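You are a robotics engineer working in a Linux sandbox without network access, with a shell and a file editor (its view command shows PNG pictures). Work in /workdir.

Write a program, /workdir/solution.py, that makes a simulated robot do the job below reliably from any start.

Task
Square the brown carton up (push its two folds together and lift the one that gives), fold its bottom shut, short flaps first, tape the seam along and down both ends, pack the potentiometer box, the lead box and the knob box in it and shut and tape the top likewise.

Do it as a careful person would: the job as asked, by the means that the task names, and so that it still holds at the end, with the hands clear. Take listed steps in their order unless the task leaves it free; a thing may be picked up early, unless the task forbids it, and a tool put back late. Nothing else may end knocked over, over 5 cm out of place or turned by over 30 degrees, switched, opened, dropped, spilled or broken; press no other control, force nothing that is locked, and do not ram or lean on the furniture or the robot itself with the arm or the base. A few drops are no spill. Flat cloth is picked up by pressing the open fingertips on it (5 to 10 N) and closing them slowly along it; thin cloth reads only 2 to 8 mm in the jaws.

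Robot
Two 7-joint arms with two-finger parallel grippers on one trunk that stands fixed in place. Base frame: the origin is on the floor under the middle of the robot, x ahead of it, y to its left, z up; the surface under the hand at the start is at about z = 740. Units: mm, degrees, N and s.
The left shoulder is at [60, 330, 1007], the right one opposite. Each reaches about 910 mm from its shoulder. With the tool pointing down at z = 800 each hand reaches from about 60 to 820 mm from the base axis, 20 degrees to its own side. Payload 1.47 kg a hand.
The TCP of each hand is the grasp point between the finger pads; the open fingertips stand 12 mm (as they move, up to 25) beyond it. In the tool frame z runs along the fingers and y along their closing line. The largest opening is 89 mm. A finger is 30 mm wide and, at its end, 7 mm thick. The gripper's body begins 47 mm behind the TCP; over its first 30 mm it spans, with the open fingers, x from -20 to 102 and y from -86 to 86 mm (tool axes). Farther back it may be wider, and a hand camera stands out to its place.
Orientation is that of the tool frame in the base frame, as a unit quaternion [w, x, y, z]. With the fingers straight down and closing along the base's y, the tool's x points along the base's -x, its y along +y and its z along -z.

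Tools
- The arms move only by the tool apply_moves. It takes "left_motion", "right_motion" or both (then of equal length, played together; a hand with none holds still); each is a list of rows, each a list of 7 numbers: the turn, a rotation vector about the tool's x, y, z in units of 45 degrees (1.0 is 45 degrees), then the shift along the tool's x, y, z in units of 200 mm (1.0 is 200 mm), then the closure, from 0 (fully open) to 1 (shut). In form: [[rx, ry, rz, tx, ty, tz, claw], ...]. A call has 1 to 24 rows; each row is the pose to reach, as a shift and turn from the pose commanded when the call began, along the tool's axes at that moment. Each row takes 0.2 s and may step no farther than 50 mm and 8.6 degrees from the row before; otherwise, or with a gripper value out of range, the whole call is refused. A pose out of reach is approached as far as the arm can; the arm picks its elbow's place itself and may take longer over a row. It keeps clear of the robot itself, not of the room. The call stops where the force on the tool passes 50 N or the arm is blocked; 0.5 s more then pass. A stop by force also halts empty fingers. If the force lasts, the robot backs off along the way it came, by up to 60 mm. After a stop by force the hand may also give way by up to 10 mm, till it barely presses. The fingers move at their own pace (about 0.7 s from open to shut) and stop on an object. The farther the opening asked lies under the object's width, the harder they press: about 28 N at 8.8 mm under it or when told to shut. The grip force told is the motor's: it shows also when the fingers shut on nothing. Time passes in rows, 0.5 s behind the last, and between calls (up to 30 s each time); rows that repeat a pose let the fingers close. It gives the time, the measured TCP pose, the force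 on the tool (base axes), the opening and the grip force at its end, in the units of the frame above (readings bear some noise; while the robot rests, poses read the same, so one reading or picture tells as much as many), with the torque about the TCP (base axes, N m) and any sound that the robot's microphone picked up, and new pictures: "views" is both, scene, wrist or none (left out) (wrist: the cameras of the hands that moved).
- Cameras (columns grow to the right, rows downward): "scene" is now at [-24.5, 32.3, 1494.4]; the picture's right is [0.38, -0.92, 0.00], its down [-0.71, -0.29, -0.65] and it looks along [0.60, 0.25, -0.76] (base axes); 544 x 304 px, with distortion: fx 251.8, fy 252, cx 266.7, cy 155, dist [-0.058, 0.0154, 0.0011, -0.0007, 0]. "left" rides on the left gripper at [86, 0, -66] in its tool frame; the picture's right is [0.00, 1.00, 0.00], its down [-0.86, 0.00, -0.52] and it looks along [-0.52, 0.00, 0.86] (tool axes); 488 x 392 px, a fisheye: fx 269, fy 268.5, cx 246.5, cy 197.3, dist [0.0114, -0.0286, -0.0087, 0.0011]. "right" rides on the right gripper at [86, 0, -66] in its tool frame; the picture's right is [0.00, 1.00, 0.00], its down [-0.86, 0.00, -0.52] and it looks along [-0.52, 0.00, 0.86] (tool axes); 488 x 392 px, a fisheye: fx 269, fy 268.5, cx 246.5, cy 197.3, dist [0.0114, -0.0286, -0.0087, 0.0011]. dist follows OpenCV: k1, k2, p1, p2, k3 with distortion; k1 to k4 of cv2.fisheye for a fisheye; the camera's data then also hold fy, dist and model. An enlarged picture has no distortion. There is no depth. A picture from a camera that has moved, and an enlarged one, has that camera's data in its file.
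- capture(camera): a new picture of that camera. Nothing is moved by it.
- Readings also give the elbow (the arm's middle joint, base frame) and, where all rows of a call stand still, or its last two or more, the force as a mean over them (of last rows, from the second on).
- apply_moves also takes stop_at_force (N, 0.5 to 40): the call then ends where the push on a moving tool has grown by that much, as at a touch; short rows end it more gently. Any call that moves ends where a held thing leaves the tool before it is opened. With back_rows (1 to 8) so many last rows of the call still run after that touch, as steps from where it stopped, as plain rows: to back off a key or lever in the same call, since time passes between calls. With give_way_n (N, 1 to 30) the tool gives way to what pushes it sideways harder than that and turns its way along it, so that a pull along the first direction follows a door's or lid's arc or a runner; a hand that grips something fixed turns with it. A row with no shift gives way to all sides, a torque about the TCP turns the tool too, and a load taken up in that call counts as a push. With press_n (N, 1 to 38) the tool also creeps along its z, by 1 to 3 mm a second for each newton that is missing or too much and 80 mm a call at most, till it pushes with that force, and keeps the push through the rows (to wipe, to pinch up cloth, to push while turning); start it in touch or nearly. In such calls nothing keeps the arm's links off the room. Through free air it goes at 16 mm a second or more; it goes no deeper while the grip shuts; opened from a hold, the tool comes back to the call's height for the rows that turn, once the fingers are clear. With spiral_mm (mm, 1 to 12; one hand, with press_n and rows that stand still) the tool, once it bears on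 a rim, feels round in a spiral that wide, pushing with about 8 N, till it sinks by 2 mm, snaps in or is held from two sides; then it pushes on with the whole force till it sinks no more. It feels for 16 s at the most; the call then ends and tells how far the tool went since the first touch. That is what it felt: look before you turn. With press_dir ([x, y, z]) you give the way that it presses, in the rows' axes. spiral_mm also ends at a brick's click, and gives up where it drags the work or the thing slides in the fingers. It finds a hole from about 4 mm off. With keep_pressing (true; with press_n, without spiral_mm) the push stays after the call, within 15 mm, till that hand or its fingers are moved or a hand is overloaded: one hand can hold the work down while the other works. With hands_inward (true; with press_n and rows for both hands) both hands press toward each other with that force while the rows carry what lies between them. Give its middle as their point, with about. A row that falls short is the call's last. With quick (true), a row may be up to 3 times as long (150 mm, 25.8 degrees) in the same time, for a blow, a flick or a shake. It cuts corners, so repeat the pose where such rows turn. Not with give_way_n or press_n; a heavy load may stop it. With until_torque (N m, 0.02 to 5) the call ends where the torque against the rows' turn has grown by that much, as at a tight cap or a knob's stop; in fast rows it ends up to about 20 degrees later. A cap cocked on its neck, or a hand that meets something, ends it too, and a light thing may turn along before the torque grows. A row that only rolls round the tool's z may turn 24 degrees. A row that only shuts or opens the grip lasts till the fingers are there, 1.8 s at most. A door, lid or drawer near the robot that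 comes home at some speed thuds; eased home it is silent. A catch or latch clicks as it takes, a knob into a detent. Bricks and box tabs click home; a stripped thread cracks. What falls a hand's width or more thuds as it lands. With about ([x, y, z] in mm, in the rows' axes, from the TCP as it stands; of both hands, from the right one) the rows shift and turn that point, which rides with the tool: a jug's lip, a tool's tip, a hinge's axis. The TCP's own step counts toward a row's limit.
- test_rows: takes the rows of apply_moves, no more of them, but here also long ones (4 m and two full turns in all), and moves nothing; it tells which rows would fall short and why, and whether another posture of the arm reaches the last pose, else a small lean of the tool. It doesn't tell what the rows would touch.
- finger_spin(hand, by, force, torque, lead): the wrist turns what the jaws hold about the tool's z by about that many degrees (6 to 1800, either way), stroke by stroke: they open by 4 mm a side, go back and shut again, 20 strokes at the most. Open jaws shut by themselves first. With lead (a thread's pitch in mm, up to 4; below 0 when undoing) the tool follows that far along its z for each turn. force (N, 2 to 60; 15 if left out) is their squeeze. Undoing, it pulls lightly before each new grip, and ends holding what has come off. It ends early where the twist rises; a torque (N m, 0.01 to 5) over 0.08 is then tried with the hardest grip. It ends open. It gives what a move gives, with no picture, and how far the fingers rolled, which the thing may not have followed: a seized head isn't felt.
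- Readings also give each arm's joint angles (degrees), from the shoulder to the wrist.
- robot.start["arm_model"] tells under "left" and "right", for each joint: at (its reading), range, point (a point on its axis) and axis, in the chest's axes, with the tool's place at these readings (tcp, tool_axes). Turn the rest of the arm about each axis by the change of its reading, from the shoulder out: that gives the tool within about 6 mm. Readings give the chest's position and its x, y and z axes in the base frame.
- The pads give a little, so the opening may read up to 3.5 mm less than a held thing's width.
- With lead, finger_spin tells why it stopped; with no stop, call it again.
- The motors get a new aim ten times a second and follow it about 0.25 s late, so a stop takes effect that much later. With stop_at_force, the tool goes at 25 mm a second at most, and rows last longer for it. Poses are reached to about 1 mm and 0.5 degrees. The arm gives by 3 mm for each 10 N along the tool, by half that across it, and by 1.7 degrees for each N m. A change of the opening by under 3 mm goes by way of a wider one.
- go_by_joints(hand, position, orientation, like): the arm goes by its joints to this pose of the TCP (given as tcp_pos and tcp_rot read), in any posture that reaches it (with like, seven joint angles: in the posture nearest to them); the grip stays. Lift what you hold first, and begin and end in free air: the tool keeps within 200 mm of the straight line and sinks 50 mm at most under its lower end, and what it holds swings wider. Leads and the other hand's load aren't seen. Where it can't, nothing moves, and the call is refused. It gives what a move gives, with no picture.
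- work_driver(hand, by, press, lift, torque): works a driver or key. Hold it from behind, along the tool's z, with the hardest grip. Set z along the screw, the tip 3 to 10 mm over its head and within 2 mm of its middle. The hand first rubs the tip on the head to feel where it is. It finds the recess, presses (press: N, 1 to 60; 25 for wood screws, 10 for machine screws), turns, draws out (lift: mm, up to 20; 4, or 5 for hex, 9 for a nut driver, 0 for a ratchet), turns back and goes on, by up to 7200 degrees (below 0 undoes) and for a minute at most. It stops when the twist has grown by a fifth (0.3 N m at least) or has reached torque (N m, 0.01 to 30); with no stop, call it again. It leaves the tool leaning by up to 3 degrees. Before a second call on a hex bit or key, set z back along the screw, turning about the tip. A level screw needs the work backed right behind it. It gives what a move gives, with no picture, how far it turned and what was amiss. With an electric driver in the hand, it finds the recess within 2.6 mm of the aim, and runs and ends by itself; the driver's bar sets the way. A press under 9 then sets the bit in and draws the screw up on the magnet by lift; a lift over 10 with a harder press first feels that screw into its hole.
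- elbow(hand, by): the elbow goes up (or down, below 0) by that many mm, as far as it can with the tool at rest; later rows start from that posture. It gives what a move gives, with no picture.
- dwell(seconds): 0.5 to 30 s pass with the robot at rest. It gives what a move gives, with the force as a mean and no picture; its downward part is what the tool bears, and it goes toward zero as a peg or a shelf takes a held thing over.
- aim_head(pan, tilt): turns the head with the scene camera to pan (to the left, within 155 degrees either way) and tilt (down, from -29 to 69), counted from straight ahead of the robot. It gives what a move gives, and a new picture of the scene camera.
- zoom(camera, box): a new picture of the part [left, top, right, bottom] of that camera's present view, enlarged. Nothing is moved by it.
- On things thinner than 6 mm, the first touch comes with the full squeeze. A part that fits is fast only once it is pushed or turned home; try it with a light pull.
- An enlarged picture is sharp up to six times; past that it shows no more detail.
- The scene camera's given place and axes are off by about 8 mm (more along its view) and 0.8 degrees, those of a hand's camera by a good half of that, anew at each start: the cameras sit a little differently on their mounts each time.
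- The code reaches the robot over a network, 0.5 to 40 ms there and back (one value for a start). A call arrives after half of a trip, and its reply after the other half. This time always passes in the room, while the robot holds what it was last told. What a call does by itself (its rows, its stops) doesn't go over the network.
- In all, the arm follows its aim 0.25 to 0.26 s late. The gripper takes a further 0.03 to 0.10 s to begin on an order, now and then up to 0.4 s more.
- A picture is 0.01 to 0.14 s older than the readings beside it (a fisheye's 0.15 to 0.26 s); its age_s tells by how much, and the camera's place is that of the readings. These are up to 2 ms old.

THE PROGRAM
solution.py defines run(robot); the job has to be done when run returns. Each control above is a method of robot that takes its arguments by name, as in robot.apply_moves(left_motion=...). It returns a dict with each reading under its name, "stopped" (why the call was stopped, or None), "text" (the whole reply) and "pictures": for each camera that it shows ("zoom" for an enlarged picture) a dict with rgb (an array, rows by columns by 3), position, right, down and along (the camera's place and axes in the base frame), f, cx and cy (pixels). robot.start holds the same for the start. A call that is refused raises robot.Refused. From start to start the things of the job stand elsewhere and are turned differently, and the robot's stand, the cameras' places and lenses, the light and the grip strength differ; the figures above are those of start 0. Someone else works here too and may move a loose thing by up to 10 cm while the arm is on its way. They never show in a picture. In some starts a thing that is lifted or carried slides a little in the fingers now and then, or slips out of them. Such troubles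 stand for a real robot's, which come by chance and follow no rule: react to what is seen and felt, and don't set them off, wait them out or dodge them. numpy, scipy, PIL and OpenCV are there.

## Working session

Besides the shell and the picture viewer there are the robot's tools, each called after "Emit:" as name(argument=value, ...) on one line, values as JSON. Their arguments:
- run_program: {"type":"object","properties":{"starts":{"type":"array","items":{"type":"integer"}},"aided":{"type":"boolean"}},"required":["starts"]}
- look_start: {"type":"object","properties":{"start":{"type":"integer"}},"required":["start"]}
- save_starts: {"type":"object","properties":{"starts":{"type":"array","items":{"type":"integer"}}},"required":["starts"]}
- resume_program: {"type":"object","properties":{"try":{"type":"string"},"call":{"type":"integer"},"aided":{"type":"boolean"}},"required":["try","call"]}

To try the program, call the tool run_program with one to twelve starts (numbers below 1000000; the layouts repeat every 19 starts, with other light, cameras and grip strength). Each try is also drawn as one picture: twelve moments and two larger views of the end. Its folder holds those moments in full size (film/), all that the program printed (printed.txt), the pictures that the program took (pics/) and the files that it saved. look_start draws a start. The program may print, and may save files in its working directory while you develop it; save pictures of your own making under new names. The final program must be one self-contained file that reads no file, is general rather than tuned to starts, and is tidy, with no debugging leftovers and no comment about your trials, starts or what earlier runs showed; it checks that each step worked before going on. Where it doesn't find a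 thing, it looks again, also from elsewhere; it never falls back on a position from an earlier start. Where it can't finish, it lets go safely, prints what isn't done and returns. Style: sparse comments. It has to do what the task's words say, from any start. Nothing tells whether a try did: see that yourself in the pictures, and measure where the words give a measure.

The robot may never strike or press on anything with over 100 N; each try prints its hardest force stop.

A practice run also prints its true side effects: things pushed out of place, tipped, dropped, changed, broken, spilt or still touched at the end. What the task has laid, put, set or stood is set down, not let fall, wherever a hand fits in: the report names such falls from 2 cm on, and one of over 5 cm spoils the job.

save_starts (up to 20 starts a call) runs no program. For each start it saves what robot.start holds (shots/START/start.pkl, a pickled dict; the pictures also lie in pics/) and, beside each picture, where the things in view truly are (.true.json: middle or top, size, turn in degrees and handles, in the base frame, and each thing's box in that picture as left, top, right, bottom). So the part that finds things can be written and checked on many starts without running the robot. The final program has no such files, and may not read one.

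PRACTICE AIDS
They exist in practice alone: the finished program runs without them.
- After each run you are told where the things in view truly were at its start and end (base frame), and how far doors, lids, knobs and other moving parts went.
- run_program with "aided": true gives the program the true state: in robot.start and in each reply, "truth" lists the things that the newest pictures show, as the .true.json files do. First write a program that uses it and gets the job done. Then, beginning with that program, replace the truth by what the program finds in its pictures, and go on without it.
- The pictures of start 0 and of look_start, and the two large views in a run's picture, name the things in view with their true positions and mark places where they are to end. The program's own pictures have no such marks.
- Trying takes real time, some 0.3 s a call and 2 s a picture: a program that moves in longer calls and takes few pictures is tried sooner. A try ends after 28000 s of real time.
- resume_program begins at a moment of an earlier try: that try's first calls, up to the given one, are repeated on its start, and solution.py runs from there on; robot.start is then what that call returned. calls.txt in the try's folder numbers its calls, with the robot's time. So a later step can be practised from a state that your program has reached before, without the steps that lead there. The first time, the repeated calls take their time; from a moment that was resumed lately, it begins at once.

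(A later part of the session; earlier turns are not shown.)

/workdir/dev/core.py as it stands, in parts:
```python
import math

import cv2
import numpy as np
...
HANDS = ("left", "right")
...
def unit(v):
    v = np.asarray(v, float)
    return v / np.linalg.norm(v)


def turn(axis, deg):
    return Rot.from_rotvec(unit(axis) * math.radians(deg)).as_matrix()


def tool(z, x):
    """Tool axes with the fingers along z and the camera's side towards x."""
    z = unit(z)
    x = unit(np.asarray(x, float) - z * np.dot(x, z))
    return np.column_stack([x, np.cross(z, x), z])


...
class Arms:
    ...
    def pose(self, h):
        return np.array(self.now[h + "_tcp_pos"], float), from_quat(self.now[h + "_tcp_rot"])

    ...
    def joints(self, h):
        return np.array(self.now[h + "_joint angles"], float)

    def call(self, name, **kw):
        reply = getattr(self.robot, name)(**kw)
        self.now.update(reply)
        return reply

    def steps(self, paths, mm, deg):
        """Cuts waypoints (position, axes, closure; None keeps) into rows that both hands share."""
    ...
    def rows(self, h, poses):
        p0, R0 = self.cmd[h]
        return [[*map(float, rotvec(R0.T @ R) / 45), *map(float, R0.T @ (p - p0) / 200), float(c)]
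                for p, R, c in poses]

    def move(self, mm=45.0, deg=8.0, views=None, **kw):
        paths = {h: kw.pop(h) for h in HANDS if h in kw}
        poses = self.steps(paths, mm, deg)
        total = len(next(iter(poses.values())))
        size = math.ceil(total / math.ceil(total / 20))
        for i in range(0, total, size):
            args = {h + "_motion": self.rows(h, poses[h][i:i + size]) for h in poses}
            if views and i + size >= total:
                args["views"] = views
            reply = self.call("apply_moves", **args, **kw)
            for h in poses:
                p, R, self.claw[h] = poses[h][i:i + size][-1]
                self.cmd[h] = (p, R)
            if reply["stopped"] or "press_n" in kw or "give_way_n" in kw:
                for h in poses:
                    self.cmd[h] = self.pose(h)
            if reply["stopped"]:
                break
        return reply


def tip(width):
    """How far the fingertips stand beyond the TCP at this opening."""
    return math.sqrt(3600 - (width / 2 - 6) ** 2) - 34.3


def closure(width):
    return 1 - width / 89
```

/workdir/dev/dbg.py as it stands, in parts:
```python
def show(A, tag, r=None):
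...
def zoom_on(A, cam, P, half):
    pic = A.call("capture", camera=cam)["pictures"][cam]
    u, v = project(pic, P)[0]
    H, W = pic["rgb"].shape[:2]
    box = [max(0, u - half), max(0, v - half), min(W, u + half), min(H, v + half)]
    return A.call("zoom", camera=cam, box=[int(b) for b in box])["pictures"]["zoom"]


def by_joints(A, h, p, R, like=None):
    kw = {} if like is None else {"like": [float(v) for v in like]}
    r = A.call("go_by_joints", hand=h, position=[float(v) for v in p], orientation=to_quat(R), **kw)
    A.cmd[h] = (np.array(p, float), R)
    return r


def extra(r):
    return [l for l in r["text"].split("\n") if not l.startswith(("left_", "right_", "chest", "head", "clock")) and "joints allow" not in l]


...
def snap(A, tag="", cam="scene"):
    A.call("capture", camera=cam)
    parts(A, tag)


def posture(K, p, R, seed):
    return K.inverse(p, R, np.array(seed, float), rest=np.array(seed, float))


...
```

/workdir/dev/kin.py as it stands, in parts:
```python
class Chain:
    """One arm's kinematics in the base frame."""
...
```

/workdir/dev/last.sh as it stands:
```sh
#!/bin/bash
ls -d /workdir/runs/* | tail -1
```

View /tmp/m.png

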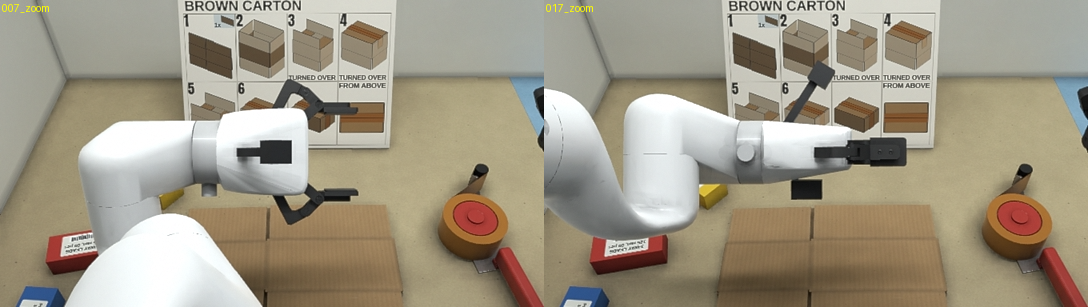

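```bash
cd /workdir
cat > dev/e1.py <<'E'


def run(robot):
    A = Arms(robot)
    K = {h: Chain(robot.start, h) for h in HANDS}
    A.call("aim_head", pan=0, tilt=52)
    xl, yl, yr = 468, 197.5, -172
    RL, RR = turn(X, -4) @ tool(-Z, Y), turn(X, -6) @ tool(-Z, -Y)
    corner = np.array([-15., 0, 12])
    cl = np.array([xl, yl + 4, 743.])
    pl = cl - RL @ corner
    pr = np.array([xl, yr - 6, 741.5]) - RR @ corner
    for h, p, R, seed in (("left", pl, RL, [0, 10, 0, 110, 0, 60, 90]), ("right", pr, RR, [20, 10, 0, 110, 0, 60, 110])):
        q, e = posture(K[h], p + 150 * Z, R, seed)
        r = by_joints(A, h, p + 150 * Z, R, q)
    r = A.move(left=[(pl + 15 * Z, RL)], right=[(pr + 15 * Z, RR)])
    r = A.move(left=[(pl,)], right=[(pr,)], mm=4)
    p0 = pr + 10 * Y
    r = A.move(right=[(p0 + 8 * Y,), (p0 + 8 * Y + 20 * Z,), (p0 + 32 * Y + 20 * Z,), (p0 + 12 * Y + 30 * Z,)], mm=4)
    show(A, "pop", r); snap(A)
    hinge = np.array([xl, cl[1] - 221, 743])
    def fold(al, extra=0):
        a = math.radians(al)
        return hinge + (150 - extra) * (-math.cos(a) * Y + math.sin(a) * Z)
    als = np.linspace(20, 75, 12)
    Ls = [turn(X, -4 - 10 * (a - 20) / 55) @ tool(-Z, Y) for a in als]
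    r = A.move(right=[(fold(a, 6) - 9 * Z - RR @ corner,) for a in als], left=[(cl + (a - 20) / 55 * 6 * Z - R @ corner, R) for a, R in zip(als, Ls)])
    show(A, "75", r); snap(A)
    r = A.move(right=[(fold(a, 0) - 9 * Z - RR @ corner,) for a in (65, 55, 45, 40)] + [(fold(40) - 30 * Y + 40 * Z,)])
    show(A, "off", r); snap(A, "REST")
    RH = turn(X, 15) @ tool(-Z, X)
    w = 60
    hook = np.array([0, w / 2, tip(w)])
    def hk(al, down=8, y=0):
        return fold(al) - down * Z + y * Y - RH @ hook
    RL = turn(X, -25) @ tool(-Z, Y)
    pl = cl + 25 * Z - 10 * Y - RL @ corner
    r = A.move(right=[(hk(45, -30, -20), RH, closure(w))], left=[(pl + 12 * Y, RL)])
    r = A.move(right=[(hk(a, 6),) for a in np.linspace(45, 88, 10)])
    show(A, "88", r); snap(A)
    r = A.move(right=[(hk(88, 17),)], mm=3)
    show(A, "press", r); snap(A)
    r = A.move(left=[(pl + 40 * Y + 40 * Z,), (pl + 130 * Y + 200 * Z,)]); show(A, "left off"); snap(A)
    for peak in (115, 125, 135, 145):
        r = A.move(right=[(hk(a, 17),) for a in np.linspace(90, peak, 12)])
        show(A, "peak", r); snap(A)
        r = A.move(right=[(hk(a, 12),) for a in np.linspace(peak, 90, 8)] + [(hk(85, 0),), (hk(70, -8),), (hk(70, -30),)]); snap(A, "REST")
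        r = A.move(right=[(hk(70, -4),), (hk(85, 4),), (hk(88, 17),)], mm=8); snap(A, "again")
E
cat dev/core.py dev/kin.py dev/dbg.py dev/e1.py > solution.py
```

```text
(no output)
```

Emit:
run_program(starts=[17], aided=true)

```text
start 17: the program ran to its end; ended at 69 s after 43 calls; force stops 0; side effects: none; picture: runs/011_start17/film.png
truly, at the start (base frame, mm): brown carton middle [468.0, 87.0, 742.0], turned -90.0 degrees; potentiometer box middle [353.0, 400.0, 760.0], turned 176.0 degrees; brown carton inside top [423.0, 87.0, 818.0], turned -90.0 degrees; lead box middle [492.0, 354.0, 760.0], turned 102.0 degrees; knob box middle [649.0, 271.0, 760.0], turned 50.0 degrees; brown carton back wall middle [468.0, -62.0, 751.0], turned to 178.0 degrees (shut 90.0, open 0.0); brown carton back bottom flap middle [379.0, -62.0, 751.0], turned to 0.0 degrees (shut 90.0, open 0.0); brown carton back top flap middle [557.0, -62.0, 751.0], turned to 0.0 degrees (shut 90.0, open 0.0); brown carton left wall middle [468.0, 123.0, 748.0], turned to 2.0 degrees (shut 90.0, open 0.0); brown carton front bottom flap middle [379.0, 87.0, 742.0], turned to 0.0 degrees (shut 90.0, open 0.0); brown carton front top flap middle [557.0, 87.0, 742.0], turned to 0.0 degrees (shut 90.0, open 0.0); brown carton left bottom flap middle [383.0, 123.0, 748.0], turned to 0.0 degrees (shut 90.0, open 0.0); brown carton left top flap middle [553.0, 123.0, 748.0], turned to 0.0 degrees (shut 90.0, open 0.0); red tape gun middle [497.0, -324.0, 769.0], turned 10.0 degrees; carton leaflet middle [847.0, 13.0, 873.0], turned -90.0 degrees
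truly, at the end (base frame, mm): brown carton middle [467.0, 91.0, 742.0], turned -90.0 degrees; potentiometer box middle [353.0, 400.0, 760.0], turned 176.0 degrees; brown carton inside top [423.0, 91.0, 818.0], turned -90.0 degrees; lead box middle [492.0, 354.0, 760.0], turned 102.0 degrees; knob box middle [649.0, 271.0, 760.0], turned 50.0 degrees; brown carton back wall middle [468.0, -45.0, 808.0], turned to 155.5 degrees (shut 90.0, open 0.0); brown carton back top flap middle [557.0, -45.0, 808.0], turned to 0.0 degrees (shut 90.0, open 0.0); brown carton back bottom flap middle [379.0, -45.0, 808.0], turned to 0.0 degrees (shut 90.0, open 0.0); brown carton right bottom flap middle [383.0, -88.0, 773.0], turned to -0.0 degrees (shut 90.0, open 0.0); brown carton left wall middle [467.0, 134.0, 777.0], turned to 24.5 degrees (shut 90.0, open 0.0); brown carton left top flap middle [552.0, 134.0, 777.0], turned to 0.0 degrees (shut 90.0, open 0.0); brown carton left bottom flap middle [382.0, 134.0, 777.0], turned to 0.0 degrees (shut 90.0, open 0.0); brown carton front bottom flap middle [379.0, 91.0, 742.0], turned to 0.2 degrees (shut 90.0, open 0.0); brown carton front top flap middle [556.0, 92.0, 742.0], turned to 0.1 degrees (shut 90.0, open 0.0); red tape gun middle [497.0, -324.0, 769.0], turned 10.0 degrees; carton leaflet middle [847.0, 13.0, 873.0], turned -90.0 degrees
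truly, parts that move: brown carton back wall turns from 90 (shut) to 0 (open) degrees: 178 at the start, 100.7 to 178 on the way, 155.5 at the end; brown carton back bottom flap turns from 90 (shut) to 0 (open) degrees: 0 at the start, 0 to 0 on the way, 0 at the end; brown carton back top flap turns from 90 (shut) to 0 (open) degrees: 0 at the start, 0 to 0 on the way, 0 at the end; brown carton left wall turns from 90 (shut) to 0 (open) degrees: 2 at the start, 2 to 79.3 on the way, 24.5 at the end; brown carton front bottom flap turns from 90 (shut) to 0 (open) degrees: 0 at the start, 0 to 0.2 on the way, 0.2 at the end; brown carton front top flap turns from 90 (shut) to 0 (open) degrees: 0 at the start, 0 to 0.1 on the way, 0.1 at the end; brown carton left bottom flap turns from 90 (shut) to 0 (open) degrees: 0 at the start, 0 to 0 on the way, 0 at the end; brown carton left top flap turns from 90 (shut) to 0 (open) degrees: 0 at the start, 0 to 0 on the way, 0 at the end
tf=0 lw=24 rbf=-0 carton [467.0, 91.0, 742.0] yaw -90.0 tilt 0 z [740.0, 743.0]
left off t=29.7 | l p=[467.3, 343.3, 971.4] e=[-0.7, 3.1, -1.1]/0.4 F=[1.6, 0.3, 0.1] w=88.9 | r p=[468.0, -0.9, 903.8] e=[0.0, 0.2, 0.1]/0.2 F=[-0.1, -0.7, 0.1] w=60.1
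 Bbf=0 Btf=0 bw=156 fbf=0 ftf=0 lbf=0 ltf=0 lw=24 rbf=-0 carton [467.0, 91.0, 742.0] yaw -90.0 tilt 0 z [740.0, 743.0]
peak t=32.6 | l p=[467.6, 343.3, 971.0] e=[-0.4, 3.1, -1.5]/0.3 F=[0.3, 0.0, 0.2] w=88.9 | r p=[469.0, 68.0, 888.9] e=[1.0, 0.5, -0.8]/0.2 F=[-0.1, 0.2, -0.3] w=60.1
 Bbf=0 Btf=0 bw=156 fbf=0 ftf=0 lbf=0 ltf=0 lw=24 rbf=-0 carton [467.0, 91.0, 742.0] yaw -90.0 tilt 0 z [740.0, 743.0]
REST Bbf=0 Btf=0 bw=156 fbf=0 ftf=0 lbf=0 ltf=0 lw=24 rbf=-0 carton [467.0, 91.0, 742.0] yaw -90.0 tilt 0 z [740.0, 743.0]
again Bbf=0 Btf=0 bw=156 fbf=0 ftf=0 lbf=0 ltf=0 lw=24 rbf=-0 carton [467.0, 91.0, 742.0] yaw -90.0 tilt 0 z [740.0, 743.0]
peak t=42.5 | l p=[467.4, 343.4, 971.1] e=[-0.6, 3.2, -1.4]/0.3 F=[0.3, -0.8, -0.1] w=88.9 | r p=[467.8, 90.3, 876.2] e=[-0.2, 0.1, -0.4]/0.2 F=[0.3, 1.1, 0.3] w=60.1
 Bbf=0 Btf=0 bw=156 fbf=0 ftf=0 lbf=0 ltf=0 lw=24 rbf=-0 carton [467.0, 91.0, 742.0] yaw -90.0 tilt 0 z [740.0, 743.0]
REST Bbf=0 Btf=0 bw=156 fbf=0 ftf=0 lbf=0 ltf=0 lw=24 rbf=-0 carton [467.0, 91.0, 742.0] yaw -90.0 tilt 0 z [740.0, 743.0]
again Bbf=0 Btf=0 bw=156 fbf=0 ftf=0 lbf=0 ltf=0 lw=24 rbf=-0 carton [467.0, 91.0, 742.0] yaw -90.0 tilt 0 z [740.0, 743.0]
peak t=52.4 | l p=[467.4, 343.4, 971.1] e=[-0.6, 3.2, -1.4]/0.3 F=[0.3, 0.0, 0.6] w=88.9 | r p=[466.9, 112.0, 859.6] e=[-1.1, 1.8, -0.2]/0.2 F=[-0.5, 0.2, -0.1] w=60.1
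 Bbf=0 Btf=0 bw=156 fbf=0 ftf=0 lbf=0 ltf=0 lw=24 rbf=-0 carton [467.0, 91.0, 742.0] yaw -90.0 tilt 0 z [740.0, 743.0]
REST Bbf=0 Btf=0 bw=156 fbf=0 ftf=0 lbf=0 ltf=0 lw=24 rbf=-0 carton [467.0, 91.0, 742.0] yaw -90.0 tilt 0 z [740.0, 743.0]
again Bbf=0 Btf=0 bw=156 fbf=0 ftf=0 lbf=0 ltf=0 lw=24 rbf=-0 carton [467.0, 91.0, 742.0] yaw -90.0 tilt 0 z [740.0, 743.0]
peak t=62.3 | l p=[467.4, 343.4, 971.2] e=[-0.6, 3.2, -1.3]/0.3 F=[0.4, 0.2, 1.0] w=88.9 | r p=[468.4, 127.7, 839.2] e=[0.4, 0.7, -0.6]/0.2 F=[0.4, -0.5, -0.6] w=60.1
 Bbf=0 Btf=0 bw=156 fbf=0 ftf=0 lbf=0 ltf=0 lw=24 rbf=-0 carton [467.0, 91.0, 742.0] yaw -90.0 tilt 0 z [740.0, 743.0]
REST Bbf=0 Btf=0 bw=156 fbf=0 ftf=0 lbf=0 ltf=0 lw=24 rbf=-0 carton [467.0, 91.0, 742.0] yaw -90.0 tilt 0 z [740.0, 743.0]
again Bbf=0 Btf=0 bw=156 fbf=0 ftf=0 lbf=0 ltf=0 lw=24 rbf=-0 carton [467.0, 91.0, 742.0] yaw -90.0 tilt 0 z [740.0, 743.0]
```

```bash
cd /workdir; head -16 $(dev/last.sh)/printed.txt | sed -e 's/Bbf.*lw=/lw=/'  | cut -c1-230
```

```text
pop t=16.6 | l p=[467.6, 223.5, 753.3] e=[-0.4, 6.2, -0.6]/0.3 F=[0.8, 9.1, 0.7] w=88.9 | r p=[468.3, -173.1, 784.4] e=[0.3, -3.4, -0.6]/0.3 F=[0.4, -8.6, -0.5] w=88.7
 lw=12 rbf=-0 carton [468.0, 98.0, 743.0] yaw -90.0 tilt 0 z [740.0, 745.0]
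75 t=19.5 | l p=[468.3, 218.9, 756.8] e=[0.3, -0.1, -0.2]/0.1 F=[0.1, 2.6, -0.3] w=88.9 | r p=[469.1, -72.1, 886.3] e=[1.1, -1.7, -0.3]/0.2 F=[0.9, -2.1, 0.6] w=88.7
 lw=79 rbf=-0 carton [469.0, 90.0, 746.0] yaw -90.0 tilt 2 z [740.0, 751.0]
off t=21.0 | l p=[468.3, 218.8, 757.2] e=[0.3, -0.2, 0.2]/0.1 F=[-0.1, 0.1, 0.2] w=88.9 | r p=[469.7, -165.9, 880.5] e=[1.7, -1.5, 1.1]/0.1 F=[0.1, 0.1, -0.9] w=88.7
REST lw=24 rbf=-0 carton [467.0, 91.0, 742.0] yaw -90.0 tilt 0 z [740.0, 743.0]
88 t=26.5 | l p=[467.7, 221.8, 772.0] e=[-0.3, -0.4, -0.5]/0.3 F=[-0.7, 0.0, -0.6] w=88.9 | r p=[467.9, 1.3, 915.0] e=[-0.1, 2.4, 0.3]/0.1 F=[-0.4, 0.6, -0.4] w=60.1
 lw=24 rbf=-0 carton [467.0, 91.0, 742.0] yaw -90.0 tilt 0 z [740.0, 743.0]
press t=27.8 | l p=[467.7, 221.9, 772.0] e=[-0.3, -0.3, -0.5]/0.3 F=[-0.7, -0.5, -0.4] w=88.9 | r p=[468.0, -0.8, 903.6] e=[0.0, 0.3, -0.1]/0.2 F=[-0.6, -0.1, 0.5] w=60.1
 lw=24 rbf=-0 carton [467.0, 91.0, 742.0] yaw -90.0 tilt 0 z [740.0, 743.0]
left off t=29.7 | l p=[467.3, 343.3, 971.4] e=[-0.7, 3.1, -1.1]/0.4 F=[1.6, 0.3, 0.1] w=88.9 | r p=[468.0, -0.9, 903.8] e=[0.0, 0.2, 0.1]/0.2 F=[-0.1, -0.7, 0.1] w=60.1
 lw=24 rbf=-0 carton [467.0, 91.0, 742.0] yaw -90.0 tilt 0 z [740.0, 743.0]
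peak t=32.6 | l p=[467.6, 343.3, 971.0] e=[-0.4, 3.1, -1.5]/0.3 F=[0.3, 0.0, 0.2] w=88.9 | r p=[469.0, 68.0, 888.9] e=[1.0, 0.5, -0.8]/0.2 F=[-0.1, 0.2, -0.3] w=60.1
 lw=24 rbf=-0 carton [467.0, 91.0, 742.0] yaw -90.0 tilt 0 z [740.0, 743.0]
REST lw=24 rbf=-0 carton [467.0, 91.0, 742.0] yaw -90.0 tilt 0 z [740.0, 743.0]
again lw=24 rbf=-0 carton [467.0, 91.0, 742.0] yaw -90.0 tilt 0 z [740.0, 743.0]
```

```bash
cd /workdir; python3 - <<'E'
s=open('dev/e1.py').read()
s=s.replace('''    r = A.move(right=[(hk(45, -30, -20), RH, closure(w))], left=[(pl + 12 * Y, RL)])
    r = A.move(right=[(hk(a, 6),) for a in np.linspace(45, 88, 10)])
''','''    r = A.move(right=[(hk(20, -60, -10), RH, closure(w)), (hk(20, 9, -8),)])
    als = np.linspace(20, 88, 15)
    Ls = [turn(X, -np.interp(a, [50, 88], [14, 25])) @ tool(-Z, Y) for a in als]
    r = A.move(right=[(hk(a, 8, np.interp(a, [20, 30, 60], [8, 10, 3])),) for a in als], left=[(cl + np.interp(a, [50, 88], [6, 20]) * Z - R @ corner, R) for a, R in zip(als, Ls)])
''').replace("(115, 125, 135, 145)","(125, 135, 145, 155)").replace("(hk(85, 0),), (hk(70, -8),), (hk(70, -30),)","(hk(85, 4),), (hk(70, 0),), (hk(55, -4),), (hk(55, -40),)").replace("[(hk(70, -4),), (hk(85, 4),)","[(hk(55, 0),), (hk(70, 2),), (hk(85, 4),)")
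open('dev/e1.py','w').write(s)
E
cat dev/core.py dev/kin.py dev/dbg.py dev/e1.py > solution.py
```

```text
(no output)
```

Emit:
run_program(starts=[17], aided=true)

```text
start 17: the program ran to its end; ended at 74 s after 43 calls; force stops 0; side effects: none; picture: runs/012_start17/film.png
truly, at the start (base frame, mm): brown carton middle [468.0, 87.0, 742.0], turned -90.0 degrees; potentiometer box middle [353.0, 400.0, 760.0], turned 176.0 degrees; brown carton inside top [423.0, 87.0, 818.0], turned -90.0 degrees; lead box middle [492.0, 354.0, 760.0], turned 102.0 degrees; knob box middle [649.0, 271.0, 760.0], turned 50.0 degrees; brown carton back wall middle [468.0, -62.0, 751.0], turned to 178.0 degrees (shut 90.0, open 0.0); brown carton back bottom flap middle [379.0, -62.0, 751.0], turned to 0.0 degrees (shut 90.0, open 0.0); brown carton back top flap middle [557.0, -62.0, 751.0], turned to 0.0 degrees (shut 90.0, open 0.0); brown carton left wall middle [468.0, 123.0, 748.0], turned to 2.0 degrees (shut 90.0, open 0.0); brown carton front bottom flap middle [379.0, 87.0, 742.0], turned to 0.0 degrees (shut 90.0, open 0.0); brown carton front top flap middle [557.0, 87.0, 742.0], turned to 0.0 degrees (shut 90.0, open 0.0); brown carton left bottom flap middle [383.0, 123.0, 748.0], turned to 0.0 degrees (shut 90.0, open 0.0); brown carton left top flap middle [553.0, 123.0, 748.0], turned to 0.0 degrees (shut 90.0, open 0.0); red tape gun middle [497.0, -324.0, 769.0], turned 10.0 degrees; carton leaflet middle [847.0, 13.0, 873.0], turned -90.0 degrees
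truly, at the end (base frame, mm): brown carton middle [467.0, 125.0, 742.0], turned -90.0 degrees; potentiometer box middle [353.0, 400.0, 760.0], turned 176.0 degrees; brown carton inside top [423.0, 125.0, 818.0], turned -90.0 degrees; lead box middle [492.0, 354.0, 760.0], turned 102.0 degrees; knob box middle [649.0, 271.0, 760.0], turned 50.0 degrees; brown carton back wall middle [467.0, -6.0, 819.0], turned to 150.7 degrees (shut 90.0, open 0.0); brown carton back bottom flap middle [378.0, -6.0, 819.0], turned to 0.0 degrees (shut 90.0, open 0.0); brown carton back top flap middle [556.0, -6.0, 819.0], turned to 0.0 degrees (shut 90.0, open 0.0); brown carton right bottom flap middle [382.0, -52.0, 779.0], turned to -0.0 degrees (shut 90.0, open 0.0); brown carton left wall middle [467.0, 170.0, 782.0], turned to 29.3 degrees (shut 90.0, open 0.0); brown carton front bottom flap middle [378.0, 124.0, 742.0], turned to 0.2 degrees (shut 90.0, open 0.0); brown carton front top flap middle [556.0, 125.0, 742.0], turned to 0.1 degrees (shut 90.0, open 0.0); brown carton left bottom flap middle [382.0, 170.0, 782.0], turned to 0.5 degrees (shut 90.0, open 0.0); brown carton left top flap middle [552.0, 170.0, 782.0], turned to 0.0 degrees (shut 90.0, open 0.0); red tape gun middle [497.0, -324.0, 769.0], turned 10.0 degrees; carton leaflet middle [847.0, 13.0, 873.0], turned -90.0 degrees
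truly, parts that move: brown carton back wall turns from 90 (shut) to 0 (open) degrees: 178 at the start, 65.9 to 178 on the way, 150.7 at the end; brown carton back bottom flap turns from 90 (shut) to 0 (open) degrees: 0 at the start, 0 to 0 on the way, 0 at the end; brown carton back top flap turns from 90 (shut) to 0 (open) degrees: 0 at the start, 0 to 0 on the way, 0 at the end; brown carton left wall turns from 90 (shut) to 0 (open) degrees: 2 at the start, 2 to 114.1 on the way, 29.3 at the end; brown carton front bottom flap turns from 90 (shut) to 0 (open) degrees: 0 at the start, 0 to 0.2 on the way, 0.2 at the end; brown carton front top flap turns from 90 (shut) to 0 (open) degrees: 0 at the start, 0 to 0.1 on the way, 0.1 at the end; brown carton left bottom flap turns from 90 (shut) to 0 (open) degrees: 0 at the start, 0 to 0.5 on the way, 0.5 at the end; brown carton left top flap turns from 90 (shut) to 0 (open) degrees: 0 at the start, 0 to 0 on the way, 0 at the end
1.4]/0.4 F=[0.1, 1.0, -0.8] w=88.9 | r p=[469.5, -0.7, 908.2] e=[1.5, 0.4, 4.5]/0.8 F=[-0.3, -1.5, 6.8] w=60.8
 Bbf=0 Btf=0 bw=90 fbf=0 ftf=0 lbf=0 ltf=0 lw=90 rbf=-0 carton [469.0, 87.0, 742.0] yaw -90.0 tilt 0 z [740.0, 743.0]
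peak t=33.5 | l p=[467.5, 343.6, 970.9] e=[-0.5, 3.4, -1.6]/0.3 F=[0.1, 0.3, -0.1] w=88.9 | r p=[469.4, 56.4, 895.8] e=[0.0, 0.0, 0.0]/0.0 F=[0.3, -0.2, 1.9] w=59.9 STOP stopped in row 9 (right hand): the held thing left the tool; the commanded pose is now the measured one
 Bbf=0 Btf=0 bw=66 fbf=0 ftf=0 lbf=0 ltf=0 lw=114 rbf=-0 rtf=-0 rw=114 carton [469.0, 90.0, 742.0] yaw -90.0 tilt 0 z [740.0, 744.0]
REST Bbf=0 Btf=0 bw=122 fbf=0 ftf=0 lbf=0 ltf=0 lw=58 rbf=-0 carton [467.0, 104.0, 742.0] yaw -90.0 tilt 0 z [740.0, 743.0]
again Bbf=0 Btf=0 bw=123 fbf=0 ftf=0 lbf=0 ltf=0 lw=57 rbf=-0 carton [467.0, 104.0, 742.0] yaw -90.0 tilt 0 z [740.0, 743.0]
peak t=44.8 | l p=[467.3, 343.3, 971.0] e=[-0.7, 3.1, -1.5]/0.3 F=[0.7, -0.4, 0.4] w=88.9 | r p=[466.8, 109.1, 857.9] e=[-1.2, -1.1, -1.9]/0.3 F=[0.0, -1.1, 0.4] w=59.9
 Bbf=0 Btf=0 bw=147 fbf=0 ftf=0 lbf=0 ltf=0 lw=33 rbf=-0 carton [467.0, 118.0, 742.0] yaw -90.0 tilt 0 z [740.0, 743.0]
REST Bbf=0 Btf=0 bw=146 fbf=0 ftf=0 lbf=0 ltf=0 lw=34 rbf=-0 carton [467.0, 118.0, 742.0] yaw -90.0 tilt 0 z [740.0, 743.0]
again Bbf=0 Btf=0 bw=146 fbf=0 ftf=0 lbf=0 ltf=0 lw=34 rbf=-0 carton [467.0, 118.0, 742.0] yaw -90.0 tilt 0 z [740.0, 743.0]
peak t=56.1 | l p=[467.4, 343.3, 971.0] e=[-0.6, 3.1, -1.5]/0.3 F=[-0.5, -0.1, -1.2] w=88.9 | r p=[467.1, 128.4, 838.5] e=[-0.9, 1.4, -1.3]/0.3 F=[-0.1, -0.2, -0.2] w=59.9
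 Bbf=0 Btf=0 bw=155 fbf=0 ftf=0 lbf=0 ltf=0 lw=25 rbf=-0 carton [467.0, 121.0, 742.0] yaw -90.0 tilt 0 z [740.0, 743.0]
REST Bbf=0 Btf=0 bw=147 fbf=0 ftf=0 lbf=0 ltf=0 lw=33 rbf=-0 carton [467.0, 121.0, 742.0] yaw -90.0 tilt 0 z [740.0, 743.0]
again Bbf=0 Btf=0 bw=147 fbf=0 ftf=0 lbf=0 ltf=0 lw=33 rbf=-0 carton [467.0, 121.0, 742.0] yaw -90.0 tilt 0 z [740.0, 743.0]
peak t=65.9 | l p=[467.3, 343.3, 971.1] e=[-0.7, 3.1, -1.4]/0.3 F=[0.5, 1.3, 0.0] w=88.9 | r p=[468.1, 139.6, 815.8] e=[0.1, -0.5, -1.3]/0.2 F=[-0.4, 0.3, 0.6] w=59.9
 Bbf=0 Btf=0 bw=163 fbf=0 ftf=0 lbf=0 ltf=0 lw=17 rbf=-0 carton [467.0, 125.0, 742.0] yaw -90.0 tilt 0 z [740.0, 743.0]
REST Bbf=0 Btf=0 bw=151 fbf=0 ftf=0 lbf=0 ltf=0 lw=29 rbf=-0 carton [467.0, 125.0, 742.0] yaw -90.0 tilt 0 z [740.0, 743.0]
again Bbf=0 Btf=0 bw=151 fbf=0 ftf=0 lbf=0 ltf=0 lw=29 rbf=-0 carton [467.0, 125.0, 742.0] yaw -90.0 tilt 0 z [740.0, 743.0]
```

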